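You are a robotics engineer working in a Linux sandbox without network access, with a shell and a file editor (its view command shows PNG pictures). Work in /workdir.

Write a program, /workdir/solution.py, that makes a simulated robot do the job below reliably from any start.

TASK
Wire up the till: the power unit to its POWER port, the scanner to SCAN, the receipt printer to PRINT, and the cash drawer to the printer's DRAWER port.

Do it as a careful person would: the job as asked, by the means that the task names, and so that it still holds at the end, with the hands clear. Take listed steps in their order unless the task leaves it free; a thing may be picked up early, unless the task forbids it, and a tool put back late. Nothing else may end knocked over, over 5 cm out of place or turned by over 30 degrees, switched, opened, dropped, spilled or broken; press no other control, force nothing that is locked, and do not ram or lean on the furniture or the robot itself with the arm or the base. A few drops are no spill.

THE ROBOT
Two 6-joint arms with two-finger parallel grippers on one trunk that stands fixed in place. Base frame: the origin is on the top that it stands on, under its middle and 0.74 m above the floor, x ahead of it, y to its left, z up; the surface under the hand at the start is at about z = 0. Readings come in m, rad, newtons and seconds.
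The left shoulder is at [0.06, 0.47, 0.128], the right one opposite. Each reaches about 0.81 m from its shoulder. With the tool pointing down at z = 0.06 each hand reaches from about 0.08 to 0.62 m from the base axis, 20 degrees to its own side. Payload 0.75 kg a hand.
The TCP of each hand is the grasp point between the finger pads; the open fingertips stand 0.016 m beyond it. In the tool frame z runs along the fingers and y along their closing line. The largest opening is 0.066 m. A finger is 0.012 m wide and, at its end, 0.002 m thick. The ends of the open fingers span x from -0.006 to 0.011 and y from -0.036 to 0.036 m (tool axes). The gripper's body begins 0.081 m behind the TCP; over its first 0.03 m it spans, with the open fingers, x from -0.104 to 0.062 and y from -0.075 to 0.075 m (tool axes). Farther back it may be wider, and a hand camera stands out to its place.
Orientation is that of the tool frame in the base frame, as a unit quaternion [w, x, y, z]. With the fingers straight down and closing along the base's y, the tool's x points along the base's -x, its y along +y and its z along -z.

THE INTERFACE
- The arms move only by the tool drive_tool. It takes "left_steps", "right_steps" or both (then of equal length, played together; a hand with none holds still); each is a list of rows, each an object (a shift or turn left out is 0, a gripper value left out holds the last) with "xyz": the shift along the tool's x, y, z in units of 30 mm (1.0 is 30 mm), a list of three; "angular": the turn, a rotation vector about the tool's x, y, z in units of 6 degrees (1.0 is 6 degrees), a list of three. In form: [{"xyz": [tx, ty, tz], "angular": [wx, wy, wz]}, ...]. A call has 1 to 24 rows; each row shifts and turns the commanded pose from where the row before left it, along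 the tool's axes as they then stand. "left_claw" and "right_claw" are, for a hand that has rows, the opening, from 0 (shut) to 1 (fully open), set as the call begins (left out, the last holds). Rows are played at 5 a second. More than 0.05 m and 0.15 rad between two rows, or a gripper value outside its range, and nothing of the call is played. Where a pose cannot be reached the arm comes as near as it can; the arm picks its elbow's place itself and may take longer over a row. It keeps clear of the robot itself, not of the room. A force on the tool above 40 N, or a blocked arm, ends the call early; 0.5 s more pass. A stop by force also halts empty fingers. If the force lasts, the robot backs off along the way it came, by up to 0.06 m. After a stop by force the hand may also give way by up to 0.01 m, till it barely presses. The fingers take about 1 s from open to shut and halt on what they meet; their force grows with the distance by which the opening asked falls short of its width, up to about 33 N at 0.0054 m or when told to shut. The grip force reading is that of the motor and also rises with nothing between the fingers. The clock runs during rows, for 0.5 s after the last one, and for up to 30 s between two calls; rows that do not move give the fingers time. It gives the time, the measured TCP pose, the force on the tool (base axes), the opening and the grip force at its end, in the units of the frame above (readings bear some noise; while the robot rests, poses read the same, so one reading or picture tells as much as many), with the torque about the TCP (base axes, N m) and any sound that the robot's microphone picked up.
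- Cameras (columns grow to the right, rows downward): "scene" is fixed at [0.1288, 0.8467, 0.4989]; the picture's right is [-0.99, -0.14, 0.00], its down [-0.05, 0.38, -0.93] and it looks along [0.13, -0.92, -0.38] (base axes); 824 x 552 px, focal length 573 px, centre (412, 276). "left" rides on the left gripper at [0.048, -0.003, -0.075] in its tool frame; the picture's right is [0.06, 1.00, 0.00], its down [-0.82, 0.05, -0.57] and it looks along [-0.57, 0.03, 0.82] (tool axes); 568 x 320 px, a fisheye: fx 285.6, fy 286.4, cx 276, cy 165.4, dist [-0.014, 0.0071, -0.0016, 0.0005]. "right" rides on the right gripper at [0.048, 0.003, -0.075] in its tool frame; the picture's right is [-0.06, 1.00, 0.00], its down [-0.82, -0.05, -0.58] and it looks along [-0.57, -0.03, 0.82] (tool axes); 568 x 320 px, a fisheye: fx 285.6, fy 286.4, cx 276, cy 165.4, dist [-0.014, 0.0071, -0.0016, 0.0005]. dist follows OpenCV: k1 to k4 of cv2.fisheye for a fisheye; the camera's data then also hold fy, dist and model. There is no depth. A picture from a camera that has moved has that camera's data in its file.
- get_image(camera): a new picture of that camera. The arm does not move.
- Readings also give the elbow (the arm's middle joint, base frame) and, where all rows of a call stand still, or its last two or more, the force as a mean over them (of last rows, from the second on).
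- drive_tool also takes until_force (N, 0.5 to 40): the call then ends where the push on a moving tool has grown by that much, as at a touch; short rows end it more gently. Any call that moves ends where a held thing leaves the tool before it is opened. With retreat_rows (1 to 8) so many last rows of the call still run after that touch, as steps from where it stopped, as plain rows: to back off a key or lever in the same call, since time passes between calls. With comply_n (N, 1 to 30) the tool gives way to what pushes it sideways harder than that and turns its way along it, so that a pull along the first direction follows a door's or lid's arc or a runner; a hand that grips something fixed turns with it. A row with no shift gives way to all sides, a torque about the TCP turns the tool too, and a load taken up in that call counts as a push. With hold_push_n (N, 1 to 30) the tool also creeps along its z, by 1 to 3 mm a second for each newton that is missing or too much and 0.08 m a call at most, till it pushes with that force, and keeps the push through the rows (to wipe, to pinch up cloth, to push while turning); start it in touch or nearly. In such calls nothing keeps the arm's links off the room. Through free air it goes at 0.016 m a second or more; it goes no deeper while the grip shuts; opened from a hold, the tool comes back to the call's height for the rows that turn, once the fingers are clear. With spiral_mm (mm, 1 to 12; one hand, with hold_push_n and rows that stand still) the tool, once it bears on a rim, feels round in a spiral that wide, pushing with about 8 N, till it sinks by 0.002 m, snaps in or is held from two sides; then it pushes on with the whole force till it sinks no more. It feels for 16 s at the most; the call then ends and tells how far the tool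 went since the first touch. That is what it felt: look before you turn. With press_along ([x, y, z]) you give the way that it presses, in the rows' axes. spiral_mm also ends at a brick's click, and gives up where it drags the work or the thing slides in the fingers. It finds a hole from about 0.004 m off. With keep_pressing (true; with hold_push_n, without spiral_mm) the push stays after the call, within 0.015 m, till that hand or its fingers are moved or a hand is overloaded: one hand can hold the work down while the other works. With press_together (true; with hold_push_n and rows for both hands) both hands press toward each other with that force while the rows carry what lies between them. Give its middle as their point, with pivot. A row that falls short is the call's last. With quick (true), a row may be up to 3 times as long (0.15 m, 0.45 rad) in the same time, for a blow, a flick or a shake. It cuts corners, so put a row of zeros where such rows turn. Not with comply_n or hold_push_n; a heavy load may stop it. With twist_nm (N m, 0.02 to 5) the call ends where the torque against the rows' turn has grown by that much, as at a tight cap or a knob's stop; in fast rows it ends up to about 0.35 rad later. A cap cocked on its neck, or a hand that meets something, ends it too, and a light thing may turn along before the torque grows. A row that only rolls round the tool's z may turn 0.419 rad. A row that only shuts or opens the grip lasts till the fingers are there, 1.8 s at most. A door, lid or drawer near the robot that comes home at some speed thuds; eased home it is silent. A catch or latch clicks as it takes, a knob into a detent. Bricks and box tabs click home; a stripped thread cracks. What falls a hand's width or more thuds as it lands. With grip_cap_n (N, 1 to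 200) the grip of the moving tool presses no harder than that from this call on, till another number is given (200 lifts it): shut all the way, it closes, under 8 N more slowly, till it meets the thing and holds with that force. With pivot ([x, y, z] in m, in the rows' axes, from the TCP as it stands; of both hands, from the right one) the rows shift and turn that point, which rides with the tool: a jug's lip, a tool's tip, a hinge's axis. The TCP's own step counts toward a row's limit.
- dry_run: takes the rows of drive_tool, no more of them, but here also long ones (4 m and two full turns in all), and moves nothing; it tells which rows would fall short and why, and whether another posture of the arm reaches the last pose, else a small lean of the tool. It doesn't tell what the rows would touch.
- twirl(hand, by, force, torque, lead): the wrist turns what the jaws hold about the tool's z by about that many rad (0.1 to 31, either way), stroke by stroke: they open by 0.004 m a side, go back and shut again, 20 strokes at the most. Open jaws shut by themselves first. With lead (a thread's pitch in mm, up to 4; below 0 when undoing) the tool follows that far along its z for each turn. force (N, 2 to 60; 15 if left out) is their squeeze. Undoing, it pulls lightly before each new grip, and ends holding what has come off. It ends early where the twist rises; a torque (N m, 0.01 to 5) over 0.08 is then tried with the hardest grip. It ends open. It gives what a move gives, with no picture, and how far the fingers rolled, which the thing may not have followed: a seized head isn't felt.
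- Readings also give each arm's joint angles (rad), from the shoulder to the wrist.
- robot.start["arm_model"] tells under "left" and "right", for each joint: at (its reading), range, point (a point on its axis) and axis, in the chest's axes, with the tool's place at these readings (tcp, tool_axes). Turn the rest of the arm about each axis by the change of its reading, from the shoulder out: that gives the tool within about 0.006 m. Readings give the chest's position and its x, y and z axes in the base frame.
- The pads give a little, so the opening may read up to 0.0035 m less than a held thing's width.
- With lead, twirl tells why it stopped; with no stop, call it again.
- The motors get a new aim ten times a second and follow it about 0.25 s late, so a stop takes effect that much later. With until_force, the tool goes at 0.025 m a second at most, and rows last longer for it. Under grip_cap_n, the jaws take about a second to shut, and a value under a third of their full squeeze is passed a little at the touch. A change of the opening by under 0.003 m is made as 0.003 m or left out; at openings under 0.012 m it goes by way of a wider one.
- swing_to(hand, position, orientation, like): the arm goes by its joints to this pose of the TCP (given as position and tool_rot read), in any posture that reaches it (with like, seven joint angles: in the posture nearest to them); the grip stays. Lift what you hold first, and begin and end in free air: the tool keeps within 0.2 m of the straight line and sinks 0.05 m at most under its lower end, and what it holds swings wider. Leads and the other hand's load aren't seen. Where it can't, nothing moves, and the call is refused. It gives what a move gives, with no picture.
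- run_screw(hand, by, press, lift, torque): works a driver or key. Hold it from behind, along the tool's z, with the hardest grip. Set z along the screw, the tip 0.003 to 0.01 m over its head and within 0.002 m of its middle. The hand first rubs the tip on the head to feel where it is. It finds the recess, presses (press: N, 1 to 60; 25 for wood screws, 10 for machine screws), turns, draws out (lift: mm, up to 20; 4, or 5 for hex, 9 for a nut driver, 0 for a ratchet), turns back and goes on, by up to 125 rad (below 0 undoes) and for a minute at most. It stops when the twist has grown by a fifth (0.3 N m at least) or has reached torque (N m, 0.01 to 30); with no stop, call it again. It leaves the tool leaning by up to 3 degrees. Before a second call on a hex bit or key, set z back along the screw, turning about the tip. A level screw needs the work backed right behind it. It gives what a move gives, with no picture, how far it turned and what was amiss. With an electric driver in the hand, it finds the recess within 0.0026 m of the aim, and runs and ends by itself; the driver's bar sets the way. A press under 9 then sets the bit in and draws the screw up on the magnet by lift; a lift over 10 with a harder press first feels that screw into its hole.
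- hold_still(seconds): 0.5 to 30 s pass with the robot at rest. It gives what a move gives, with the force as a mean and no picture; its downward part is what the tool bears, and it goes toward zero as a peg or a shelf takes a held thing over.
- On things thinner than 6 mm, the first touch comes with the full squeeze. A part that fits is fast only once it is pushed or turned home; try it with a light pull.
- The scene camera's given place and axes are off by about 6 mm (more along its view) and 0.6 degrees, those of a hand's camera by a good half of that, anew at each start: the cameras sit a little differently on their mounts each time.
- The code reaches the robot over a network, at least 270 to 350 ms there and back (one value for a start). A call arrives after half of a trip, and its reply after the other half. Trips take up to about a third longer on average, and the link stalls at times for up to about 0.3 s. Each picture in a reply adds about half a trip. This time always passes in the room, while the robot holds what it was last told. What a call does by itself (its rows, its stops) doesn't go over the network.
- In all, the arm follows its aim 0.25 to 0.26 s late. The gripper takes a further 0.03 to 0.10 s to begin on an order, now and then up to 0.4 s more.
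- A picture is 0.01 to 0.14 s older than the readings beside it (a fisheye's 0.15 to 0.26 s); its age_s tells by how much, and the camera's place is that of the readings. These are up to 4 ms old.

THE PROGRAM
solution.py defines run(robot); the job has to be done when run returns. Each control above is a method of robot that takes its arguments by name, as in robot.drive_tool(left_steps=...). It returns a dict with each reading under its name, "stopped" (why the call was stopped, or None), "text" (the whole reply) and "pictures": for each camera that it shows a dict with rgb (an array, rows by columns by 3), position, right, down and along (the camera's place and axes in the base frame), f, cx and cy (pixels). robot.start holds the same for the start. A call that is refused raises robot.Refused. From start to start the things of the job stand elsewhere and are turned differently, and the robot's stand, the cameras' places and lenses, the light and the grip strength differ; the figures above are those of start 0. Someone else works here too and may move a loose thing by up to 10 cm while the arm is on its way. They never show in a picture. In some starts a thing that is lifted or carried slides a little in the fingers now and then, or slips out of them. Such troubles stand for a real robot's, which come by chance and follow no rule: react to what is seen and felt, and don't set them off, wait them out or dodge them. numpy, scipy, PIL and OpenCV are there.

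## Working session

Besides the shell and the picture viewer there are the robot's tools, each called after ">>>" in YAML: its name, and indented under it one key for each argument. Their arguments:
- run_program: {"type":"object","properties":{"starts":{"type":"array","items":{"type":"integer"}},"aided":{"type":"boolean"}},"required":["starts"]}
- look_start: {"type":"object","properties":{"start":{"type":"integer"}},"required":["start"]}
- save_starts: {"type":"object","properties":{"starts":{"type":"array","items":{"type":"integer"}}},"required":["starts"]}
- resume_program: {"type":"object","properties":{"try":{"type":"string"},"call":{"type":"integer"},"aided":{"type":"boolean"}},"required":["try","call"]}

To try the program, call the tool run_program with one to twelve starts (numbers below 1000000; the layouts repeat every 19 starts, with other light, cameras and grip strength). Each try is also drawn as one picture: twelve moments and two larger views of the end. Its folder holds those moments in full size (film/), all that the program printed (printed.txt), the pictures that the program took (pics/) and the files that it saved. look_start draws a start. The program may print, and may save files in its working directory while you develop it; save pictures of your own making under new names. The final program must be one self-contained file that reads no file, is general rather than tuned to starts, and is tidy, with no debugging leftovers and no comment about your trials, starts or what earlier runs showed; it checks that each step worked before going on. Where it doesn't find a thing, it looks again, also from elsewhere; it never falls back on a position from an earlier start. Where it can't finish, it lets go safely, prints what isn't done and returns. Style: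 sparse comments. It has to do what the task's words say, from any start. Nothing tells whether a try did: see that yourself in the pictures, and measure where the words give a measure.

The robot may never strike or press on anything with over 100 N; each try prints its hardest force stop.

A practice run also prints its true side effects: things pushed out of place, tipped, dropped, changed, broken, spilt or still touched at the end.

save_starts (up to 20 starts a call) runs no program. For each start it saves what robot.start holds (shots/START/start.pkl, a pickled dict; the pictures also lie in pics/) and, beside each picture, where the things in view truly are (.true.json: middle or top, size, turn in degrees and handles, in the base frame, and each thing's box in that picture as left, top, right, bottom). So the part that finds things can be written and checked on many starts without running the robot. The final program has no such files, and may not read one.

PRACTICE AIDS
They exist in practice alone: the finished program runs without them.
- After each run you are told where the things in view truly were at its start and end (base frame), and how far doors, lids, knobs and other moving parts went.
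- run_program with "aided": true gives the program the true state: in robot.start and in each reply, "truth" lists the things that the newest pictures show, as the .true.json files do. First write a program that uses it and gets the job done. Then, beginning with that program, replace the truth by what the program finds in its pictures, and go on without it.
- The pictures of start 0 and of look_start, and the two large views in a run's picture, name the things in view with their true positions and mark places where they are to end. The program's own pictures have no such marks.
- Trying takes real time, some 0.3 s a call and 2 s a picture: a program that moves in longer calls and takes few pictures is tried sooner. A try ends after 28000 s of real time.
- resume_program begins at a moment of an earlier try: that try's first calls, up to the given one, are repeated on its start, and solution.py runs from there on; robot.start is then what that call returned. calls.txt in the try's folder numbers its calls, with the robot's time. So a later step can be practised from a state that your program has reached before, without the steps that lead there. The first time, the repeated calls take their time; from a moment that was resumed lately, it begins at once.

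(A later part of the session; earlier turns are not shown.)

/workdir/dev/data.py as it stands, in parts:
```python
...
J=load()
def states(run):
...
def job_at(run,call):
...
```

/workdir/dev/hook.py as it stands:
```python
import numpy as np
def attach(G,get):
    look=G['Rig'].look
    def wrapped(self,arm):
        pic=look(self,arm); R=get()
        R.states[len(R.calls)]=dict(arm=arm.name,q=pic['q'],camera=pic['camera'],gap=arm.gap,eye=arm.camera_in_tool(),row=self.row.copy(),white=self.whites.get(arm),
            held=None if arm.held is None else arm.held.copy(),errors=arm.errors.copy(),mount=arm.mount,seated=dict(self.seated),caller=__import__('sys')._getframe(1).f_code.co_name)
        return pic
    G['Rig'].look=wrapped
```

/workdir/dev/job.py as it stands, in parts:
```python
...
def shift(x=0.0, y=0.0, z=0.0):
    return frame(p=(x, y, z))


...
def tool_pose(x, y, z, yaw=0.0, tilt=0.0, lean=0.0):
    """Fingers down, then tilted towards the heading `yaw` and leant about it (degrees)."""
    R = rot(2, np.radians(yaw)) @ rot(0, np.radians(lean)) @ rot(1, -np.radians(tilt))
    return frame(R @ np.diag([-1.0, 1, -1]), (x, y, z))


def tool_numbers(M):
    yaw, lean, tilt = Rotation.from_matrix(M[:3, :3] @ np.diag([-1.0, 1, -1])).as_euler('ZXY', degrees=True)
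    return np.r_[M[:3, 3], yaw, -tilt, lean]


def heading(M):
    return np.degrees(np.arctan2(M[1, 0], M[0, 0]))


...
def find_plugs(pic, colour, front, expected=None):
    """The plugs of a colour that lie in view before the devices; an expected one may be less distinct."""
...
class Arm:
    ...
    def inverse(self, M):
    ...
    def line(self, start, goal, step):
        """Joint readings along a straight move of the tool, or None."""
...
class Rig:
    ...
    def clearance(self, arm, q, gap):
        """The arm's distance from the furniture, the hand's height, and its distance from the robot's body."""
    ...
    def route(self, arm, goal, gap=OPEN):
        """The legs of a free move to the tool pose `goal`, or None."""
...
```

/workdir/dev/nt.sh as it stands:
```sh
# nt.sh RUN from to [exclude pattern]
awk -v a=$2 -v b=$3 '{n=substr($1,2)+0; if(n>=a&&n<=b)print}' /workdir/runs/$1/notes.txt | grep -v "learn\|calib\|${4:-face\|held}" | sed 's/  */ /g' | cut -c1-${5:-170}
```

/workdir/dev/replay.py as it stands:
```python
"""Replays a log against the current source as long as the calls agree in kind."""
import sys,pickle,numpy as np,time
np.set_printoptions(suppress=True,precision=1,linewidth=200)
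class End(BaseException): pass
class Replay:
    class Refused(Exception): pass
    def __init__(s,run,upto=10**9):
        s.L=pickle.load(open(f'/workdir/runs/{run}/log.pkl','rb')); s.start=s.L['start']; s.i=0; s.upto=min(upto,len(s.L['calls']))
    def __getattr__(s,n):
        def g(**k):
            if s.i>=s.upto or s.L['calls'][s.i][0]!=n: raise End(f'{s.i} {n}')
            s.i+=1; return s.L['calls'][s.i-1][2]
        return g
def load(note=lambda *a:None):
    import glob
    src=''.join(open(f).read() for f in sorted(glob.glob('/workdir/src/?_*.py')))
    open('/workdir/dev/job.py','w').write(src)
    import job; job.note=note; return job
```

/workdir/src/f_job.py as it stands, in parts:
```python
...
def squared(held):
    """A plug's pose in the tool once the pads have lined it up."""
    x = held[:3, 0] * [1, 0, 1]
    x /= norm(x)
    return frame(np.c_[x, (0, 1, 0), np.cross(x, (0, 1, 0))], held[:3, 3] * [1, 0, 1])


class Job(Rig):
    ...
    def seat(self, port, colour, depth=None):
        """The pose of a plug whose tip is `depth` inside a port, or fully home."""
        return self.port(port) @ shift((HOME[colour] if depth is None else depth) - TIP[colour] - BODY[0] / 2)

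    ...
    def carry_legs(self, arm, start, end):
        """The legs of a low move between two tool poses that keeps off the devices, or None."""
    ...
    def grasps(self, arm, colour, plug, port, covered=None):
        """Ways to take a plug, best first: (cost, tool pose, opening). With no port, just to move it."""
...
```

>>> run_program:
  starts: [54,55,56,57,58,59,60,61,62,63,64]
  aided: true

```text
start 54: the program ran to its end; ended at 595 s after 345 calls; force stops 0; side effects: none; picture: runs/024_start54/film.png
truly, at the start (base frame, m): red lead middle [0.315, 0.228, 0.003]; red plug middle [0.278, 0.449, 0.008], turned 10.0 degrees; red plug middle [0.353, 0.007, 0.008], turned -170.0 degrees; yellow lead middle [0.271, -0.097, 0.003]; yellow plug middle [0.286, 0.128, 0.008], turned -4.0 degrees; yellow plug middle [0.256, -0.323, 0.008], turned 176.0 degrees; blue lead middle [0.256, 0.001, 0.003]; blue plug middle [0.276, 0.224, 0.008], turned -5.0 degrees; blue plug middle [0.238, -0.222, 0.008], turned 175.0 degrees; black lead middle [0.152, -0.057, 0.003]; black plug middle [0.136, 0.166, 0.008], turned 4.0 degrees; black plug middle [0.167, -0.281, 0.008], turned -176.0 degrees
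truly, at the end (base frame, m): red lead middle [0.263, 0.259, 0.014]; red plug middle [0.367, 0.385, 0.032], turned -90.0 degrees; red plug middle [0.367, 0.145, 0.032], turned -90.0 degrees; yellow lead middle [0.251, -0.243, 0.015]; yellow plug middle [0.369, -0.168, 0.033], turned -90.0 degrees; yellow plug middle [0.369, -0.3, 0.032], turned -90.0 degrees; blue lead middle [0.255, 0.171, 0.016]; blue plug middle [0.366, 0.27, 0.032], turned -89.0 degrees; blue plug middle [0.367, 0.075, 0.032], turned -90.0 degrees; black lead middle [0.251, -0.053, 0.015]; black plug middle [0.367, 0.005, 0.032], turned -90.0 degrees; black plug middle [0.367, -0.103, 0.032], turned -89.0 degrees; front fence middle [0.338, 0.594, 0.029], turned 0.0 degrees; price ticket middle [0.213, 0.66, 0.03], turned -90.0 degrees; price ticket middle [0.263, 0.66, 0.03], turned -90.0 degrees; lane divider middle [0.368, 0.642, 0.038], turned -90.0 degrees
All four leads are plugged in.
cpu 27 real 677

start 55: the program ran to its end; ended at 634 s after 356 calls; force stops 0; side effects: none; picture: runs/024_start55/film.png
truly, at the start (base frame, m): red lead middle [0.32, 0.128, 0.003]; red plug middle [0.31, 0.352, 0.008], turned 3.0 degrees; red plug middle [0.33, -0.096, 0.008], turned -177.0 degrees; yellow lead middle [0.31, -0.261, 0.003]; yellow plug middle [0.264, -0.04, 0.008], turned 12.0 degrees; yellow plug middle [0.357, -0.483, 0.008], turned -168.0 degrees; blue lead middle [0.194, 0.093, 0.003]; blue plug middle [0.166, 0.315, 0.008], turned 7.0 degrees; blue plug middle [0.223, -0.129, 0.008], turned -173.0 degrees; black lead middle [0.191, -0.075, 0.003]; black plug middle [0.163, 0.147, 0.008], turned 7.0 degrees; black plug middle [0.219, -0.297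, 0.008], turned -173.0 degrees
truly, at the end (base frame, m): red lead middle [0.263, 0.26, 0.015]; red plug middle [0.367, 0.385, 0.032], turned -90.0 degrees; red plug middle [0.367, 0.145, 0.032], turned -90.0 degrees; yellow lead middle [0.251, -0.234, 0.015]; yellow plug middle [0.369, -0.168, 0.032], turned -90.0 degrees; yellow plug middle [0.369, -0.3, 0.033], turned -90.0 degrees; blue lead middle [0.255, 0.17, 0.015]; blue plug middle [0.367, 0.27, 0.032], turned -90.0 degrees; blue plug middle [0.367, 0.075, 0.033], turned -90.0 degrees; black lead middle [0.269, -0.089, 0.016]; black plug middle [0.367, 0.005, 0.032], turned -89.0 degrees; black plug middle [0.367, -0.103, 0.032], turned -88.0 degrees
All four leads are plugged in.
cpu 25 real 693

start 56: the program ran to its end; ended at 621 s after 354 calls; force stops 0; side effects: none; picture: runs/024_start56/film.png
truly, at the start (base frame, m): red lead middle [0.307, 0.089, 0.004]; red plug middle [0.287, 0.311, 0.008], turned -6.0 degrees; red plug middle [0.354, -0.129, 0.008], turned -176.0 degrees; yellow lead middle [0.361, -0.259, 0.003]; yellow plug middle [0.358, -0.033, 0.008], turned 1.0 degrees; yellow plug middle [0.364, -0.485, 0.008], turned -179.0 degrees; blue lead middle [0.324, 0.097, 0.003]; blue plug middle [0.347, 0.317, 0.008], turned 0.0 degrees; blue plug middle [0.31, -0.124, 0.008], turned -171.0 degrees; black lead middle [0.321, -0.13, 0.004]; black plug middle [0.346, 0.093, 0.008], turned -6.0 degrees; black plug middle [0.294, -0.353, 0.008], turned 172.0 degrees
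truly, at the end (base frame, m): red lead middle [0.263, 0.256, 0.013]; red plug middle [0.367, 0.385, 0.032], turned -90.0 degrees; red plug middle [0.367, 0.145, 0.032], turned -90.0 degrees; yellow lead middle [0.255, -0.218, 0.014]; yellow plug middle [0.369, -0.168, 0.033], turned -90.0 degrees; yellow plug middle [0.369, -0.3, 0.032], turned -90.0 degrees; blue lead middle [0.272, 0.135, 0.014]; blue plug middle [0.367, 0.27, 0.032], turned -89.0 degrees; blue plug middle [0.367, 0.075, 0.032], turned -89.0 degrees; black lead middle [0.27, -0.053, 0.014]; black plug middle [0.366, 0.006, 0.033], turned -91.0 degrees; black plug middle [0.367, -0.102, 0.032], turned -89.0 degrees
All four leads are plugged in.
cpu 25 real 794

start 57: the program ran to its end; ended at 590 s after 353 calls; force stops 0; side effects: none; picture: runs/024_start57/film.png
truly, at the start (base frame, m): red lead middle [0.338, 0.09, 0.003]; red plug middle [0.338, 0.315, 0.008], turned 0.0 degrees; red plug middle [0.332, -0.134, 0.008], turned 176.0 degrees; yellow lead middle [0.334, -0.257, 0.003]; yellow plug middle [0.35, -0.033, 0.008], turned 3.0 degrees; yellow plug middle [0.308, -0.481, 0.008], turned 175.0 degrees; blue lead middle [0.259, -0.041, 0.003]; blue plug middle [0.225, 0.18, 0.008], turned 9.0 degrees; blue plug middle [0.295, -0.262, 0.008], turned -171.0 degrees; black lead middle [0.178, -0.15, 0.003]; black plug middle [0.15, 0.072, 0.008], turned 7.0 degrees; black plug middle [0.205, -0.372, 0.008], turned -173.0 degrees
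truly, at the end (base frame, m): red lead middle [0.263, 0.261, 0.014]; red plug middle [0.367, 0.385, 0.032], turned -90.0 degrees; red plug middle [0.367, 0.145, 0.032], turned -90.0 degrees; yellow lead middle [0.251, -0.234, 0.014]; yellow plug middle [0.369, -0.168, 0.033], turned -91.0 degrees; yellow plug middle [0.369, -0.3, 0.032], turned -90.0 degrees; blue lead middle [0.255, 0.17, 0.015]; blue plug middle [0.367, 0.27, 0.032], turned -89.0 degrees; blue plug middle [0.367, 0.075, 0.032], turned -90.0 degrees; black lead middle [0.266, -0.086, 0.015]; black plug middle [0.366, 0.005, 0.032], turned -90.0 degrees; black plug middle [0.367, -0.102, 0.032], turned -89.0 degrees
All four leads are plugged in.
cpu 27 real 694

start 58: the program ran to its end; ended at 739 s after 436 calls; force stops 0; side effects: none; picture: runs/024_start58/film.png
truly, at the start (base frame, m): red lead middle [0.331, 0.063, 0.003]; red plug middle [0.344, 0.287, 0.008], turned -3.0 degrees; red plug middle [0.318, -0.161, 0.008], turned 177.0 degrees; yellow lead middle [0.322, -0.25, 0.003]; yellow plug middle [0.339, -0.025, 0.008], turned -4.0 degrees; yellow plug middle [0.304, -0.475, 0.008], turned 176.0 degrees; blue lead middle [0.202, 0.151, 0.003]; blue plug middle [0.259, 0.368, 0.008], turned -15.0 degrees; blue plug middle [0.145, -0.066, 0.008], turned 165.0 degrees; black lead middle [0.205, -0.109, 0.003]; black plug middle [0.171, 0.113, 0.008], turned 10.0 degrees; black plug middle [0.237, -0.331, 0.008], turned -172.0 degrees
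truly, at the end (base frame, m): red lead middle [0.264, 0.259, 0.014]; red plug middle [0.367, 0.385, 0.032], turned -90.0 degrees; red plug middle [0.367, 0.145, 0.032], turned -90.0 degrees; yellow lead middle [0.263, -0.203, 0.014]; yellow plug middle [0.369, -0.168, 0.032], turned -90.0 degrees; yellow plug middle [0.369, -0.3, 0.032], turned -90.0 degrees; blue lead middle [0.262, 0.149, 0.014]; blue plug middle [0.367, 0.27, 0.032], turned -90.0 degrees; blue plug middle [0.367, 0.074, 0.032], turned -87.0 degrees; black lead middle [0.267, -0.037, 0.012]; black plug middle [0.276, -0.01, 0.014], turned -69.0 degrees; black plug middle [0.367, -0.102, 0.032], turned -89.0 degrees
[298] TROUBLE the fingers did not get down
[308] TROUBLE the plug cannot be taken
[322] TROUBLE the plug cannot be taken
[336] TROUBLE the plug cannot be taken
[346] TROUBLE the plug cannot be taken
[423] TROUBLE no plug is home in PRINT
[436] TROUBLE the plug is not where it was seen
aborted
cpu 56 real 905

start 59: the program ran to its end; ended at 597 s after 345 calls; force stops 0; side effects: none; picture: runs/024_start59/film.png
truly, at the start (base frame, m): red lead middle [0.335, 0.221, 0.003]; red plug middle [0.347, 0.445, 0.008], turned -3.0 degrees; red plug middle [0.324, -0.003, 0.008], turned 177.0 degrees; yellow lead middle [0.252, -0.061, 0.003]; yellow plug middle [0.276, 0.164, 0.008], turned -4.0 degrees; yellow plug middle [0.23, -0.286, 0.008], turned 174.0 degrees; blue lead middle [0.221, 0.104, 0.003]; blue plug middle [0.216, 0.328, 0.008], turned 2.0 degrees; blue plug middle [0.226, -0.12, 0.008], turned -180.0 degrees; black lead middle [0.3, -0.129, 0.004]; black plug middle [0.229, 0.081, 0.009], turned 30.0 degrees; black plug middle [0.34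, -0.348, 0.008], turned -169.0 degrees
truly, at the end (base frame, m): red lead middle [0.264, 0.27, 0.013]; red plug middle [0.367, 0.385, 0.032], turned -90.0 degrees; red plug middle [0.367, 0.145, 0.032], turned -90.0 degrees; yellow lead middle [0.25, -0.236, 0.015]; yellow plug middle [0.369, -0.168, 0.033], turned -90.0 degrees; yellow plug middle [0.369, -0.3, 0.032], turned -90.0 degrees; blue lead middle [0.26, 0.166, 0.015]; blue plug middle [0.367, 0.27, 0.032], turned -90.0 degrees; blue plug middle [0.367, 0.075, 0.031], turned -90.0 degrees; black lead middle [0.251, -0.053, 0.015]; black plug middle [0.367, 0.005, 0.032], turned -90.0 degrees; black plug middle [0.367, -0.102, 0.033], turned -90.0 degrees; front fence middle [0.338, 0.594, 0.029], turned 0.0 degrees; price ticket middle [0.213, 0.66, 0.03], turned -90.0 degrees; price ticket middle [0.263, 0.66, 0.03], turned -90.0 degrees; lane divider middle [0.368, 0.642, 0.038], turned -90.0 degrees
[288] TROUBLE the fingers did not get down
All four leads are plugged in.
cpu 26 real 719

start 60: the program ran to its end; ended at 3092 s after 3763 calls; force stops 0; side effects: none; picture: runs/024_start60/film.png
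truly, at the start (base frame, m): red lead middle [0.236, 0.061, 0.003]; red plug middle [0.255, 0.284, 0.008], turned -5.0 degrees; red plug middle [0.216, -0.163, 0.008], turned 175.0 degrees; yellow lead middle [0.154, -0.087, 0.003]; yellow plug middle [0.163, 0.139, 0.008], turned -2.0 degrees; yellow plug middle [0.145, -0.312, 0.008], turned 178.0 degrees; blue lead middle [0.111, 0.109, 0.003]; blue plug middle [0.153, 0.329, 0.008], turned -12.0 degrees; blue plug middle [0.082, -0.112, 0.008], turned 174.0 degrees; black lead middle [0.043, -0.118, 0.003]; black plug middle [0.075, 0.104, 0.008], turned -8.0 degrees; black plug middle [0.012, -0.34, 0.008], turned 172.0 degrees
truly, at the end (base frame, m): red lead middle [0.163, 0.259, 0.014]; red plug middle [0.267, 0.385, 0.032], turned -90.0 degrees; red plug middle [0.267, 0.145, 0.032], turned -90.0 degrees; yellow lead middle [0.119, -0.105, 0.003]; yellow plug middle [0.165, 0.093, 0.008], turned -2.0 degrees; yellow plug middle [0.212, -0.2, 0.008], turned -76.0 degrees; blue lead middle [0.155, 0.171, 0.015]; blue plug middle [0.267, 0.27, 0.032], turned -90.0 degrees; blue plug middle [0.267, 0.075, 0.033], turned -90.0 degrees; black lead middle [0.151, -0.053, 0.015]; black plug middle [0.267, 0.005, 0.032], turned -91.0 degrees; black plug middle [0.267, -0.103, 0.032], turned -89.0 degrees; front fence middle [0.238, 0.594, 0.029], turned 0.0 degrees; lane divider middle [0.268, 0.642, 0.038], turned -90.0 degrees; fittings block middle [0.238, 0.642, 0.01], turned -90.0 degrees; price ticket middle [0.163, 0.66, 0.03], turned -90.0 degrees
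[1136] TROUBLE no way to carry the plug
[1956] TROUBLE no way to carry the plug
[2356] TROUBLE no way to carry the plug
[3396] TROUBLE no way to carry the plug
[3484] TROUBLE no way to carry the plug
Not plugged in: LOCK, DRAWER
cpu 631 real 3141

start 61: the program ran to its end; ended at 626 s after 353 calls; force stops 0; side effects: none; picture: runs/024_start61/film.png
truly, at the start (base frame, m): red lead middle [0.335, 0.177, 0.003]; red plug middle [0.334, 0.402, 0.008], turned 0.0 degrees; red plug middle [0.336, -0.047, 0.008], turned -180.0 degrees; yellow lead middle [0.258, -0.18, 0.003]; yellow plug middle [0.271, 0.045, 0.008], turned -3.0 degrees; yellow plug middle [0.246, -0.406, 0.008], turned 177.0 degrees; blue lead middle [0.305, -0.038, 0.003]; blue plug middle [0.272, 0.183, 0.008], turned 9.0 degrees; blue plug middle [0.339, -0.26, 0.008], turned -171.0 degrees; black lead middle [0.119, -0.025, 0.003]; black plug middle [0.161, 0.195, 0.008], turned -11.0 degrees; black plug middle [0.076, -0.245, 0.008], turned 169.0 degrees; front fence middle [0.338, 0.544, 0.029], turned 0.0 degrees; lane divider middle [0.368, 0.592, 0.038], turned -90.0 degrees; price ticket middle [0.263, 0.61, 0.03], turned -90.0 degrees; lane divider middle [0.368, 0.64, 0.038], turned -90.0 degrees
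truly, at the end (base frame, m): red lead middle [0.267, 0.205, 0.015]; red plug middle [0.367, 0.335, 0.032], turned -90.0 degrees; red plug middle [0.367, 0.095, 0.032], turned -90.0 degrees; yellow lead middle [0.251, -0.293, 0.015]; yellow plug middle [0.369, -0.218, 0.032], turned -90.0 degrees; yellow plug middle [0.369, -0.35, 0.032], turned -90.0 degrees; blue lead middle [0.255, 0.12, 0.016]; blue plug middle [0.367, 0.22, 0.032], turned -90.0 degrees; blue plug middle [0.367, 0.025, 0.033], turned -90.0 degrees; black lead middle [0.251, -0.104, 0.015]; black plug middle [0.366, -0.045, 0.032], turned -89.0 degrees; black plug middle [0.367, -0.152, 0.032], turned -89.0 degrees; front fence middle [0.338, 0.544, 0.029], turned 0.0 degrees; lane divider middle [0.368, 0.592, 0.038], turned -90.0 degrees; fittings block middle [0.338, 0.592, 0.01], turned -90.0 degrees; display leaflet middle [0.612, 0.6, 0.133], turned -90.0 degrees
All four leads are plugged in.
cpu 26 real 701

start 62: the program ran to its end; ended at 649 s after 360 calls; force stops 1, the hardest at 43 N; side effects: none; picture: runs/024_start62/film.png
truly, at the start (base frame, m): red lead middle [0.3, 0.099, 0.003]; red plug middle [0.276, 0.322, 0.008], turned 6.0 degrees; red plug middle [0.324, -0.123, 0.008], turned -174.0 degrees; yellow lead middle [0.178, -0.158, 0.004]; yellow plug middle [0.128, 0.062, 0.008], turned 9.0 degrees; yellow plug middle [0.237, -0.376, 0.008], turned -166.0 degrees; blue lead middle [0.228, 0.016, 0.003]; blue plug middle [0.247, 0.24, 0.008], turned -5.0 degrees; blue plug middle [0.21, -0.207, 0.008], turned 175.0 degrees; black lead middle [0.18, -0.043, 0.003]; black plug middle [0.191, 0.178, 0.008], turned 2.0 degrees; black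 plug middle [0.169, -0.261, 0.008], turned -168.0 degrees
truly, at the end (base frame, m): red lead middle [0.263, 0.261, 0.015]; red plug middle [0.367, 0.385, 0.032], turned -90.0 degrees; red plug middle [0.367, 0.145, 0.032], turned -90.0 degrees; yellow lead middle [0.251, -0.234, 0.014]; yellow plug middle [0.369, -0.168, 0.032], turned -90.0 degrees; yellow plug middle [0.369, -0.3, 0.032], turned -90.0 degrees; blue lead middle [0.255, 0.168, 0.015]; blue plug middle [0.367, 0.27, 0.032], turned -90.0 degrees; blue plug middle [0.367, 0.075, 0.033], turned -90.0 degrees; black lead middle [0.266, -0.088, 0.015]; black plug middle [0.367, 0.005, 0.031], turned -89.0 degrees; black plug middle [0.367, -0.102, 0.032], turned -89.0 degrees; front fence middle [0.338, 0.594, 0.029], turned 0.0 degrees; fittings block middle [0.338, 0.642, 0.01], turned -90.0 degrees
All four leads are plugged in.
cpu 25 real 741

start 63: the program ran to its end; ended at 740 s after 449 calls; force stops 0; side effects: none; picture: runs/024_start63/film.png
truly, at the start (base frame, m): red lead middle [0.275, 0.183, 0.003]; red plug middle [0.217, 0.399, 0.008], turned 15.0 degrees; red plug middle [0.332, -0.034, 0.008], turned -165.0 degrees; yellow lead middle [0.227, -0.199, 0.003]; yellow plug middle [0.249, 0.026, 0.008], turned -6.0 degrees; yellow plug middle [0.203, -0.423, 0.008], turned 174.0 degrees; blue lead middle [0.229, 0.01, 0.003]; blue plug middle [0.254, 0.233, 0.008], turned -5.0 degrees; blue plug middle [0.19, -0.21, 0.008], turned 165.0 degrees; black lead middle [0.128, -0.009, 0.003]; black plug middle [0.147, 0.214, 0.008], turned -5.0 degrees; black plug middle [0.109, -0.232, 0.008], turned 175.0 degrees
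truly, at the end (base frame, m): red lead middle [0.263, 0.262, 0.015]; red plug middle [0.367, 0.385, 0.032], turned -90.0 degrees; red plug middle [0.367, 0.145, 0.032], turned -90.0 degrees; yellow lead middle [0.251, -0.243, 0.015]; yellow plug middle [0.369, -0.168, 0.032], turned -90.0 degrees; yellow plug middle [0.369, -0.3, 0.032], turned -90.0 degrees; blue lead middle [0.255, 0.17, 0.014]; blue plug middle [0.367, 0.27, 0.032], turned -90.0 degrees; blue plug middle [0.367, 0.075, 0.032], turned -90.0 degrees; black lead middle [0.256, -0.048, 0.012]; black plug middle [0.367, 0.005, 0.031], turned -91.0 degrees; black plug middle [0.367, -0.102, 0.032], turned -89.0 degrees; front fence middle [0.338, 0.594, 0.029], turned 0.0 degrees; fittings block middle [0.338, 0.642, 0.01], turned -90.0 degrees
[392] TROUBLE the fingers do not hold the plug alone and squarely
All four leads are plugged in.
cpu 33 real 834

start 64: the program ran to its end; ended at 691 s after 392 calls; force stops 0; side effects: none; picture: runs/024_start64/film.png
truly, at the start (base frame, m): red lead middle [0.302, 0.125, 0.003]; red plug middle [0.305, 0.349, 0.008], turned -1.0 degrees; red plug middle [0.308, -0.098, 0.008], turned -174.0 degrees; yellow lead middle [0.294, -0.231, 0.003]; yellow plug middle [0.273, -0.006, 0.008], turned 3.0 degrees; yellow plug middle [0.316, -0.456, 0.008], turned -175.0 degrees; blue lead middle [0.245, 0.056, 0.003]; blue plug middle [0.245, 0.28, 0.008], turned 0.0 degrees; blue plug middle [0.246, -0.168, 0.008], turned -180.0 degrees; black lead middle [0.196, -0.119, 0.003]; black plug middle [0.19, 0.105, 0.008], turned 2.0 degrees; black plug middle [0.202, -0.343, 0.008], turned -178.0 degrees
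truly, at the end (base frame, m): red lead middle [0.316, 0.245, 0.015]; red plug middle [0.367, 0.384, 0.032], turned -88.0 degrees; red plug middle [0.367, 0.145, 0.032], turned -90.0 degrees; yellow lead middle [0.251, -0.233, 0.015]; yellow plug middle [0.369, -0.168, 0.032], turned -90.0 degrees; yellow plug middle [0.368, -0.3, 0.032], turned -90.0 degrees; blue lead middle [0.255, 0.171, 0.015]; blue plug middle [0.367, 0.27, 0.032], turned -90.0 degrees; blue plug middle [0.367, 0.075, 0.032], turned -90.0 degrees; black lead middle [0.264, -0.086, 0.02]; black plug middle [0.367, 0.005, 0.032], turned -89.0 degrees; black plug middle [0.367, -0.102, 0.032], turned -90.0 degrees; front fence middle [0.338, 0.594, 0.029], turned 0.0 degrees; lane divider middle [0.368, 0.642, 0.038], turned -90.0 degrees; fittings block middle [0.338, 0.642, 0.01], turned -90.0 degrees; lane divider middle [0.368, 0.69, 0.038], turned -90.0 degrees
[77] TROUBLE the fingers did not get down
[90] TROUBLE the fingers did not get down
[155] TROUBLE stopped in row 4 (left hand): the held thing left the tool; the commanded po
[163] TROUBLE no plug is home in SCANNER
All four leads are plugged in.
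cpu 29 real 797
```

```bash
cd /workdir; rm -rf runs/024*/pics; cd dev; echo 58; sh nt.sh 024_start58 255 440 'face\|held\|tip\|press\|descent' 200; echo 60;  sh nt.sh 024_start60 255 1140 'face\|held\|tip\|press\|descent' 200 | head -40
```

```text
58
[256] hover [ -0.6 -0.1 1.3 3.2 12.5 -14.2] 1
[260] gap 0.0158
[262] hold 37 0 0.0158
[282] home LOCK [ 0. 0.1 -0.2 0.5 17.2 -5. ] 66 0.9851
[288] options [(15.4, 'l', [0.341, 0.009], 54, 'DRAWER'), (6.8, 'r', [0.341, 0.009], 54, 'DRAWER')]
[291] grasp yellow DRAWER right [341.9 12.2 6.3] 47.16 13.61 [23.2 32. 0. ]
[291] aside [0.3 0. 0. ] 47.16 10.62
[294] hover [ 0.8 -0.7 0.2 -3. 5.3 58. ] 0.7347
[298] TROUBLE the fingers did not get down
[306] options [(26.1, 'l', [0.349, 0.019], 60, 'DRAWER'), (23.5, 'r', [0.349, 0.019], 60, 'DRAWER')]
[308] grasp yellow DRAWER right [352.3 23.1 7.5] 53.49 inf None
[308] TROUBLE the plug cannot be taken
[320] options [(26.7, 'l', [0.352, 0.023], 54, 'DRAWER'), (24.1, 'r', [0.352, 0.023], 54, 'DRAWER')]
[322] grasp yellow DRAWER right [352. 23.2 7.5] 53.03 inf None
[322] TROUBLE the plug cannot be taken
[334] options [(27.0, 'l', [0.352, 0.022], 53, 'DRAWER'), (24.4, 'r', [0.352, 0.022], 53, 'DRAWER')]
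[336] grasp yellow DRAWER right [352.3 22.9 7.5] 52.47 inf None
[336] TROUBLE the plug cannot be taken
[344] options [(31.6, 'l', [0.353, 0.023], 57, 'DRAWER'), (29.0, 'r', [0.353, 0.023], 57, 'DRAWER')]
[346] grasp yellow DRAWER right [352. 22.9 7.7] 53.54 inf None
[346] TROUBLE the plug cannot be taken
[354] options [(30.1, 'l', [0.352, 0.022], 57, 'DRAWER'), (27.5, 'r', [0.352, 0.022], 57, 'DRAWER')]
[356] grasp yellow DRAWER right [351.9 22.3 7.7] 52.81 inf None
[356] aside [0.3 0.1 0. ] 52.81 26.01
[359] hover [ 0.3 0. -0.2 10.9 2.6 6.3] 0.4992
[364] gap 0.0174
[371] options [(16.6, 'l', [0.292, 0.052], 53, 'DRAWER'), (8.1, 'r', [0.292, 0.052], 53, 'DRAWER')]
[373] grasp yellow DRAWER right [315.1 56.2 4.3] 57.05 1.665 [57.1 32. 0. ]
[376] hover [ 0.2 -0.4 1.9 32. -16.1 6.8] 0.9841
[381] gap 0.0158
[383] hold 41 0 0.0158
[403] home DRAWER [ 0.1 0.2 -0.5 -0.1 17.3 -0.7] 67 1
[408] home OUT [-0.2 -0.1 -0.3 0.9 14.9 -4.9] 67 0.9853
[410] home SCANNER [-0.5 0.1 -0.5 -0.7 9.6 5.3] 68 1
[412] home POWER [-0.4 0. -0.3 -0.4 13.9 3.2] 68 1
[414] home SCAN [-0.5 -0.8 -0.3 -0.8 14.6 40.8] 65 0.9559
[419] home PRINT [-3.6 -0.1 -0.1 -0.1 2.3 -0. ] 11 0.1618
[421] home PRINT [-6.2 0.1 -0.1 0.2 3.7 -0.6] 11 0.1774
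[423] home PRINT [-10.3 0. -0.1 0.5 -8.9 -2.1] 14 0.2414
[423] TROUBLE no plug is home in PRINT
[425] home PRINTER [-0.4 -0.4 -0.5 1.1 12.1 5. ] 66 0.9851
[427] home DRAWER [ 0.1 0.1 -0.6 0.2 21.3 -6.7] 67 1
[429] home LOCK [-0.2 0.1 -0.2 -0.6 9.3 -3.3] 67 1
[434] options [(5.6, 'l', [0.269, -0.009], 32, 'PRINT'), (5.6, 'r', [0.269, -0.009], 32, 'PRINT')]
[436] TROUBLE the plug is not where it was seen
60
[255] grasp black PRINTER right [ 12.1 -325.8 6.6] -107.7 4.81 [-83.7 32. -16. ]
[260] hover [ -0.8 0.7 0.3 28. -21. -0.8] 0.9375
[264] gap 0.016
[266] slid [ 1.1 -0.7 0.5 -10.5 248.8 2.5] 21
[266] hold 21 0.01296 0.016
[272] slid [ 1.1 -0.2 2.3 -6.8 -322. -3. ] 34
[289] home PRINTER [ 0.1 -0.4 -0.4 1.3 20.4 9.6] 67 1
[291] options [(18.5, 'l', [0.158, 0.138], 87, 'DRAWER'), (10.4, 'r', [0.158, 0.138], 87, 'DRAWER'), (inf, 'l', [0.143, -0.309], -91, 'LOCK'), (2.8, 'r', [0.143, -0.309], -91, 'LOCK')]
[356] grasp yellow LOCK right [ 143.9 -311.3 5.1] -92.17 inf None
[361] aside [ 0.2 -0.3 0. ] -92.17 1.117
[364] hover [-0.5 -0. 1.6 1.9 6.5 9.4] 1
[368] gap 0.0158
[380] options [(20.4, 'l', [0.16, 0.151], 94, 'DRAWER'), (11.5, 'r', [0.16, 0.151], 94, 'DRAWER'), (inf, 'l', [0.178, -0.287], -74, 'LOCK'), (1.9, 'r', [0.178, -0.287], -74, 'LOCK')]
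[442] grasp yellow LOCK right [ 178.9 -288.2 4.9] -71 inf None
[443] aside [ 0.1 -0.3 0. ] -71 0.06756
[446] hover [ 0.1 0.3 1. -1.5 5.1 1.7] 1
[450] gap 0.0158
[464] options [(17.9, 'l', [0.158, 0.124], 84, 'DRAWER'), (9.7, 'r', [0.158, 0.124], 84, 'DRAWER'), (inf, 'l', [0.152, -0.318], -76, 'LOCK'), (2.3, 'r', [0.152, -0.318], -76, 'LOCK')]
[546] grasp yellow LOCK right [ 152.7 -319.3 5.1] -70.9 inf None
[550] aside [ 0.2 -0.3 0. ] -70.9 0.4169
[554] hover [ 0.5 0.2 0.5 25.4 -14.4 5.1] 1
[558] gap 0.0158
[570] options [(18.7, 'l', [0.161, 0.142], 80, 'DRAWER'), (10.6, 'r', [0.161, 0.142], 80, 'DRAWER'), (inf, 'l', [0.183, -0.287], -68, 'LOCK'), (2.8, 'r', [0.183, -0.287], -68, 'LOCK')]
[632] grasp yellow LOCK right [ 184.5 -288.6 5.3] -64.54 inf None
[633] aside [ 0.2 -0.3 0. ] -64.54 1.258
[636] hover [-0.1 0.3 0.7 7.7 -2.2 1.1] 1
[640] gap 0.0158
[653] options [(19.8, 'l', [0.16, 0.116], 85, 'DRAWER'), (11.6, 'r', [0.16, 0.116], 85, 'DRAWER'), (inf, 'l', [0.158, -0.318], -66, 'LOCK'), (3.0, 'r', [0.158, -0.318], -66, 'LOCK')]
[745] grasp yellow LOCK right [ 158.4 -319.2 4.5] -68.42 inf None
[749] aside [ 0.2 -0.3 0. ] -68.42 1.684
[753] hover [-0. 0.1 1.3 -2.2 -2.2 -1.4] 1
[757] gap 0.0158
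[767] options [(19.7, 'l', [0.161, 0.139], 82, 'DRAWER'), (11.6, 'r', [0.161, 0.139], 82, 'DRAWER'), (inf, 'l', [0.188, -0.287], -63, 'LOCK'), (3.4, 'r', [0.188, -0.287], -63, 'LOCK')]
[829] grasp yellow LOCK right [ 189.5 -289.6 4.6] -63.98 inf None
[830] aside [ 0.2 -0.3 0. ] -63.98 2.194
[833] hover [-0.6 0.3 1.5 -2. -3.1 4.5] 1
[837] gap 0.0158
[852] options [(18.0, 'l', [0.161, 0.12], 83, 'DRAWER'), (9.8, 'r', [0.161, 0.12], 83, 'DRAWER'), (inf, 'l', [0.161, -0.32], -72, 'LOCK'), (3.9, 'r', [0.161, -0.32], -72, 'LOCK')]
[932] grasp yellow LOCK right [ 161.5 -320.6 5.3] -69.4 inf None
[936] aside [ 0.2 -0.3 0. ] -69.4 2.474
```

```bash
cd /workdir/dev; cat st.py | head -30; python3 - <<'E'
from data import *
import st
L=states('024_start60')
n=0
for i,c in enumerate(L['calls'][290:362],291):
    if c[0]=='dry_run' and n<5:
        n+=1; print(i,len(list(c[1].values())[0]),c[2]['text'][:900]); print()
E
grep -h "LOCK" ../runs/015_start3/notes.txt ../runs/016_start22/notes.txt ../runs/017_start41/notes.txt | grep "grasp\|home" | cut -c1-150
```

```text
from data import *
from scipy.spatial.transform import Rotation as Ro
import collections
def aims(L):
    A={n:J.Arm(n,L['start']) for n in('left','right')}; C={n:a.forward(a.q) for n,a in A.items()}
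    for i,(n,k,r) in enumerate(L['calls'],1):
        if n!='drive_tool': continue
        for nm,a in A.items():
            a.read(r)
            if nm+'_steps' in k:
                P=[]
                for row in k[nm+'_steps']: C[nm]=C[nm]@J.from_vector(np.r_[np.array(row.get('xyz',(0,0,0)))*.03,np.array(row.get('angular',(0,0,0)))*np.radians(6)]); P.append(C[nm])
                yield i,a,P,r
            if r['stopped']: C[nm]=a.forward(a.q)
if __name__=='__main__':
  for run in sys.argv[1:]:
    L=states(run); N=collections.defaultdict(str)
    for s in L['notes']:
        w=s.split()
        if w[1] in('press','stop','depth'): N[int(w[0][1:-1])]=' '.join(w[1:4])
    for i,a,P,r in aims(L):
        lag=[(a.inverse(p)-a.q) for p in P]; d=[J.norm((p-a.forward(a.q))[:3,3]) for p in P]
        snap='snap' in r['text']
        if snap: print(run[9:],i,'SNAP',N[i])
        elif r['stopped'] or abs(lag[-1]).max()>.125: print(run[9:],i,a.name[0],N[i],[round(l[0],3) for l in np.array(lag).tolist()][-5:],'%.3f %.3f'%(abs(lag[-1][1:]).max(),d[-1]),(r['stopped'] or '')[:45])
294 8 every row is in reach

295 9 every row is in reach

296 9 every row is in reach

297 8 every row is in reach

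298 9 every row is in reach
```

```bash
cd /workdir/dev; python3 - <<'E'
from data import *
import st,collections,re
L=states('024_start60')
C=collections.Counter()
for i,c in enumerate(L['calls'][290:362],291):
    if c[0]=='dry_run': C[c[2]['text'][:300] if isinstance(c[2],dict) else str(c[2])]+=1
for k,v in C.most_common(6): print(v,k)
job,L=job_at('024_start60',293); pic=job.pictures[-1]
plug=min(J.find_plugs(pic,'yellow',job.row[0,3]),key=lambda M:J.norm(M[:3,3]-pic['camera'][:3,3])); arm=job.right
print(plug[:3,3],J.heading(plug),job.row[:3,3])
import itertools
for cost,M,w,path in itertools.islice(job.grasps(arm,'yellow',plug,'LOCK'),12):
    end=job.seat('LOCK','yellow',-0.022)@J.inv(J.squared(J.inv(M)@plug))
    print(round(cost,1),J.tool_numbers(M).round(3),J.tool_numbers(end).round(3),job.route(arm,M@J.shift(z=-.045),w) is not None,job.carry_legs(arm,J.shift(z=.02)@M,end) is not None,path[-2].round(2),job.clearance(arm,path[-2],.018).round(3))
E
```

```text
68 every row is in reach
[ 0.1 -0.3  0. ] -92.17178197484328 [0.3 0.1 0. ]
0.7 [  0.1  -0.3   0.  -92.2  24.    0. ] [ 0.2 -0.3  0.   0.3 23.6  0. ] True False [ 1.1 -0.3  2.6 -0.7  0.7  1.6] [0.  0.  0.1]
0.9 [  0.1  -0.3   0.  -80.2  32.    0. ] [ 0.2 -0.3  0.   0.3 31.6  0. ] True False [ 1.2 -0.3  2.6 -0.9  0.8  1.9] [0. 0. 0.]
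1.0 [  0.1  -0.3   0.  -92.2  32.   -8. ] [ 0.2 -0.3  0.   0.3 31.6  0. ] True False [ 1.2 -0.3  2.6 -0.9  0.8  1.9] [0. 0. 0.]
1.1 [  0.1  -0.3   0.  -92.2  24.    0. ] [ 0.2 -0.3  0.   0.3 23.6  0. ] True False [ 1.1 -0.3  2.6 -0.7  0.7  1.5] [0.  0.  0.1]
1.3 [  0.1  -0.3   0.  -80.2  32.    0. ] [ 0.2 -0.3  0.   0.3 31.6  0. ] True False [ 1.2 -0.3  2.6 -0.9  0.7  1.9] [0. 0. 0.]
1.5 [  0.1  -0.3   0.  -80.2  32.    0. ] [ 0.2 -0.3  0.   0.3 31.6  0. ] True False [ 1.3 -0.3  2.6 -0.9  0.8  1.9] [0. 0. 0.]
1.5 [  0.1  -0.3   0.  -92.2  32.   -8. ] [ 0.2 -0.3  0.   0.3 31.6  0. ] True False [ 1.2 -0.3  2.6 -0.9  0.8  1.9] [0. 0. 0.]
1.5 [  0.1  -0.3   0.  -80.2  24.    0. ] [ 0.2 -0.3  0.   0.3 23.6  0. ] True False [ 1.1 -0.3  2.6 -0.7  0.7  1.6] [0.  0.  0.1]
1.5 [  0.1  -0.3   0.  -80.2  40.    0. ] [ 0.2 -0.3  0.   0.3 39.6  0. ] True False [ 1.4 -0.2  2.7 -1.1  0.8  2.2] [0. 0. 0.]
1.6 [  0.1  -0.3   0.  -92.2  32.   -8. ] [ 0.2 -0.3  0.1  0.3 31.6  0. ] True False [ 1.3 -0.3  2.6 -0.9  0.8  1.9] [0. 0. 0.]
1.7 [  0.1  -0.3   0.  -92.2  24.   -8. ] [ 0.2 -0.3  0.   0.3 23.6  0. ] True False [ 1.1 -0.3  2.6 -0.7  0.7  1.6] [0.  0.  0.1]
1.7 [  0.1  -0.3   0.  -92.2  40.   -8. ] [ 0.2 -0.3  0.   0.3 39.6  0. ] True False [ 1.4 -0.2  2.7 -1.1  0.8  2.2] [0. 0. 0.]
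```

```bash
cd /workdir/dev; cat > dbg1.py <<'E'
from data import *
import itertools
np.set_printoptions(precision=3,suppress=True,linewidth=200)
job,L=job_at('024_start60',293); pic=job.pictures[-1]
plug=min(J.find_plugs(pic,'yellow',job.row[0,3]),key=lambda M:J.norm(M[:3,3]-pic['camera'][:3,3])); arm=job.right
print(arm.errors)
for cost,M,w,path in itertools.islice(job.grasps(arm,'yellow',plug,'LOCK'),2):
    end=job.seat('LOCK','yellow',-0.022)@J.inv(J.squared(J.inv(M)@plug))
    a,b=J.tool_numbers(J.shift(z=.02)@M),J.tool_numbers(end)
    print(a,b,path[-2],job.clearance(arm,path[-2],.018))
    for back,rise in ((.06,.02),(.04,.02),(.04,.0),(.06,0)):
        x,z=job.row[0,3]-back,max(a[2],b[2])+rise
        st=[a,np.r_[min(a[0],x),a[1],z,a[3:]],np.r_[min(b[0],x),b[1],z,b[3:]],b]
        for A,B in zip(st,st[1:]):
            qs=[arm.inverse(J.tool_pose(*n)) for n in np.linspace(A,B,12)]
            print(back,rise,np.min([job.clearance(arm,q-arm.errors[:6],.018) for q in qs],0),np.min(qs,0),np.max(qs,0),abs(np.diff(qs,axis=0)).max().round(2),arm.line(J.tool_pose(*A),J.tool_pose(*B),.014) is not None)
E
python3 dbg1.py
```

```text
[-0.017 -0.011  0.008  0.081 -0.009 -0.045  0.001 -0.001 -0.001  0.    -0.002 -0.001]
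[  0.144  -0.308   0.041 -92.172  24.      0.   ] [ 0.227 -0.298  0.047  0.3   23.627  0.   ] [ 1.118 -0.281  2.594 -0.653  0.727  1.555] [0.004 0.029 0.053]
0.06 0.02 [0.051 0.023 0.051] [ 1.228 -0.126  2.355 -0.131  1.211  2.893] [ 1.228 -0.058  2.393 -0.127  1.317  2.908] 0.01 True
0.06 0.02 [-0.014  0.049  0.046] [ 1.135 -0.365  2.355 -0.524  0.817  1.469] [ 1.287 -0.126  2.576 -0.127  1.317  2.893] 0.19 True
0.06 0.02 [-0.014  0.029  0.05 ] [ 1.101 -0.365  2.576 -0.572  0.718  1.469] [ 1.135 -0.292  2.602 -0.52   0.817  1.51 ] 0.01 True
0.04 0.02 [0.051 0.023 0.051] [ 1.228 -0.126  2.355 -0.131  1.211  2.893] [ 1.228 -0.058  2.393 -0.127  1.317  2.908] 0.01 True
0.04 0.02 [-0.011  0.049  0.05 ] [ 1.101 -0.353  2.355 -0.526  0.801  1.437] [ 1.273 -0.126  2.566 -0.127  1.317  2.893] 0.19 True
0.04 0.02 [-0.011  0.029  0.053] [ 1.101 -0.353  2.566 -0.572  0.718  1.437] [ 1.101 -0.292  2.602 -0.519  0.801  1.51 ] 0.01 True
0.04 0.0 [0.065 0.023 0.051] [ 1.228 -0.075  2.384 -0.131  1.211  2.904] [ 1.228 -0.058  2.393 -0.13   1.237  2.908] 0.0 True
0.04 0.0 [0.004 0.029 0.049] [ 1.101 -0.292  2.384 -0.572  0.718  1.51 ] [ 1.273 -0.075  2.602 -0.13   1.237  2.904] 0.19 True
0.04 0.0 [0.004 0.029 0.053] [ 1.101 -0.292  2.602 -0.572  0.718  1.51 ] [ 1.101 -0.292  2.602 -0.572  0.718  1.51 ] 0.0 True
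0.06 0 [0.065 0.023 0.051] [ 1.228 -0.075  2.384 -0.131  1.211  2.904] [ 1.228 -0.058  2.393 -0.13   1.237  2.908] 0.0 True
0.06 0 [0.001 0.029 0.045] [ 1.135 -0.303  2.384 -0.572  0.733  1.541] [ 1.287 -0.075  2.612 -0.13   1.237  2.904] 0.18 True
0.06 0 [0.001 0.029 0.048] [ 1.101 -0.303  2.602 -0.572  0.718  1.51 ] [ 1.135 -0.292  2.612 -0.572  0.733  1.541] 0.0 True
[  0.144  -0.306   0.041 -80.172  32.      0.   ] [ 0.226 -0.298  0.048  0.3   31.619  0.   ] [ 1.246 -0.275  2.647 -0.895  0.755  1.875] [0.007 0.03  0.045]
0.06 0.02 [0.078 0.023 0.068] [ 1.331 -0.042  2.313 -0.222  1.295  2.826] [ 1.331  0.027  2.346 -0.217  1.395  2.849] 0.01 True
0.06 0.02 [-0.013  0.05   0.04 ] [ 1.259 -0.362  2.313 -0.736  0.836  1.749] [ 1.398 -0.042  2.627 -0.217  1.395  2.826] 0.14 True
0.06 0.02 [-0.013  0.03   0.041] [ 1.229 -0.362  2.627 -0.813  0.746  1.749] [ 1.259 -0.286  2.655 -0.736  0.836  1.83 ] 0.01 True
0.04 0.02 [0.078 0.023 0.068] [ 1.331 -0.042  2.313 -0.222  1.295  2.826] [ 1.331  0.027  2.346 -0.217  1.395  2.849] 0.01 True
0.04 0.02 [-0.012  0.05   0.043] [ 1.229 -0.355  2.313 -0.741  0.819  1.727] [ 1.387 -0.042  2.621 -0.217  1.395  2.826] 0.14 True
0.04 0.02 [-0.012  0.03   0.045] [ 1.229 -0.355  2.621 -0.813  0.746  1.727] [ 1.229 -0.286  2.655 -0.741  0.819  1.83 ] 0.01 True
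0.04 0.0 [0.08  0.023 0.068] [ 1.331  0.01   2.339 -0.222  1.295  2.843] [ 1.331  0.027  2.346 -0.22   1.319  2.849] 0.0 True
0.04 0.0 [0.007 0.03  0.042] [ 1.229 -0.286  2.339 -0.813  0.746  1.83 ] [ 1.387  0.01   2.655 -0.22   1.319  2.843] 0.13 True
0.04 0.0 [0.007 0.03  0.045] [ 1.229 -0.286  2.655 -0.813  0.746  1.83 ] [ 1.229 -0.286  2.655 -0.813  0.746  1.83 ] 0.0 True
0.06 0 [0.08  0.023 0.068] [ 1.331  0.01   2.339 -0.222  1.295  2.843] [ 1.331  0.027  2.346 -0.22   1.319  2.849] 0.0 True
0.06 0 [0.006 0.03  0.039] [ 1.259 -0.292  2.339 -0.807  0.762  1.85 ] [ 1.398  0.01   2.661 -0.22   1.319  2.843] 0.13 True
0.06 0 [0.006 0.03  0.041] [ 1.229 -0.292  2.655 -0.813  0.746  1.83 ] [ 1.259 -0.286  2.661 -0.807  0.762  1.85 ] 0.0 True
```

```bash
cd /workdir; ls shots runs/024_start60 runs/024_start60/film | head -60
```

```text
runs/024_start60:
calls.txt
film
film.png
log.pkl
notes.txt
printed.txt
solution.py

runs/024_start60/film:
00_0s.png
01_81s.png
02_141s.png
03_286s.png
04_551s.png
05_836s.png
06_1032s.png
07_1408s.png
08_1922s.png
09_2493s.png
10_2763s.png
11_3092s.png

shots:
0
1
10
11
12
13
14
15
16
17
18
2
3
4
5
6
7
8
9
```

View /workdir/runs/024_start60/film.png

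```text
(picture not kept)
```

View /workdir/start0/pics/000_scene.png

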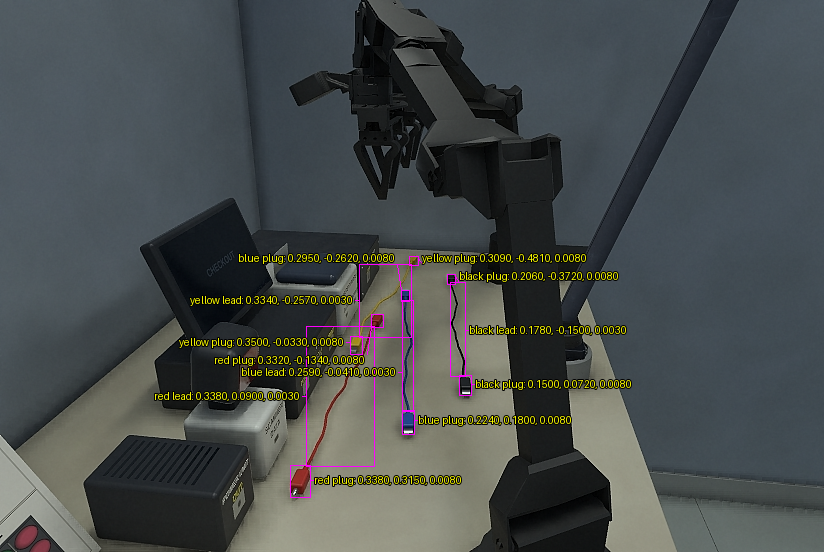

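```bash
cd /workdir; cat start0/pics/000_scene.json; ls shots/3 shots/3/pics
```

```text
{"position": [0.1288, 0.8467, 0.4989], "right": [-0.9899, -0.1418, 0.0], "down": [-0.0539, 0.376, -0.9251], "along": [0.1312, -0.9157, -0.3798], "f": 572.8, "cx": 412.0, "cy": 276.0, "age_s": 0.094}shots/3:
pics
start.pkl

shots/3/pics:
000_left.json
000_left.png
000_left.true.json
000_right.json
000_right.png
000_right.true.json
000_scene.json
000_scene.png
000_scene.true.json
```

```bash
cd /workdir; python3 - <<'E'
import json,numpy as np,cv2
c=json.load(open('start0/pics/000_scene.json')); p=np.array(c['position'])
def ray(u,v): return np.array(c['along'])+(u-412)/c['f']*np.array(c['right'])+(v-276)/c['f']*np.array(c['down'])
for u,v,z in ((655,497,-.74),(823,509,-.74),(380,248,0),(470,252,0)):
    r=ray(u,v); print((p+r*(z-p[2])/r[2]).round(3))
ims=[]
for s in (0,3,4,9,12,17):
    im=cv2.imread(f'shots/{s}/pics/000_scene.png'); im=(255*(im/255)**.6).astype('u1'); cv2.putText(im,str(s),(5,25),0,.8,(0,255,255),2); ims.append(cv2.resize(im,None,fx=.7,fy=.7))
cv2.imwrite('view/a.jpg',np.vstack([np.hstack(ims[:3]),np.hstack(ims[3:])]))
E
```

```text
[-0.392 -0.55  -0.74 ]
[-0.856 -0.57  -0.74 ]
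[ 0.411 -0.534  0.   ]
[ 0.177 -0.537  0.   ]
```

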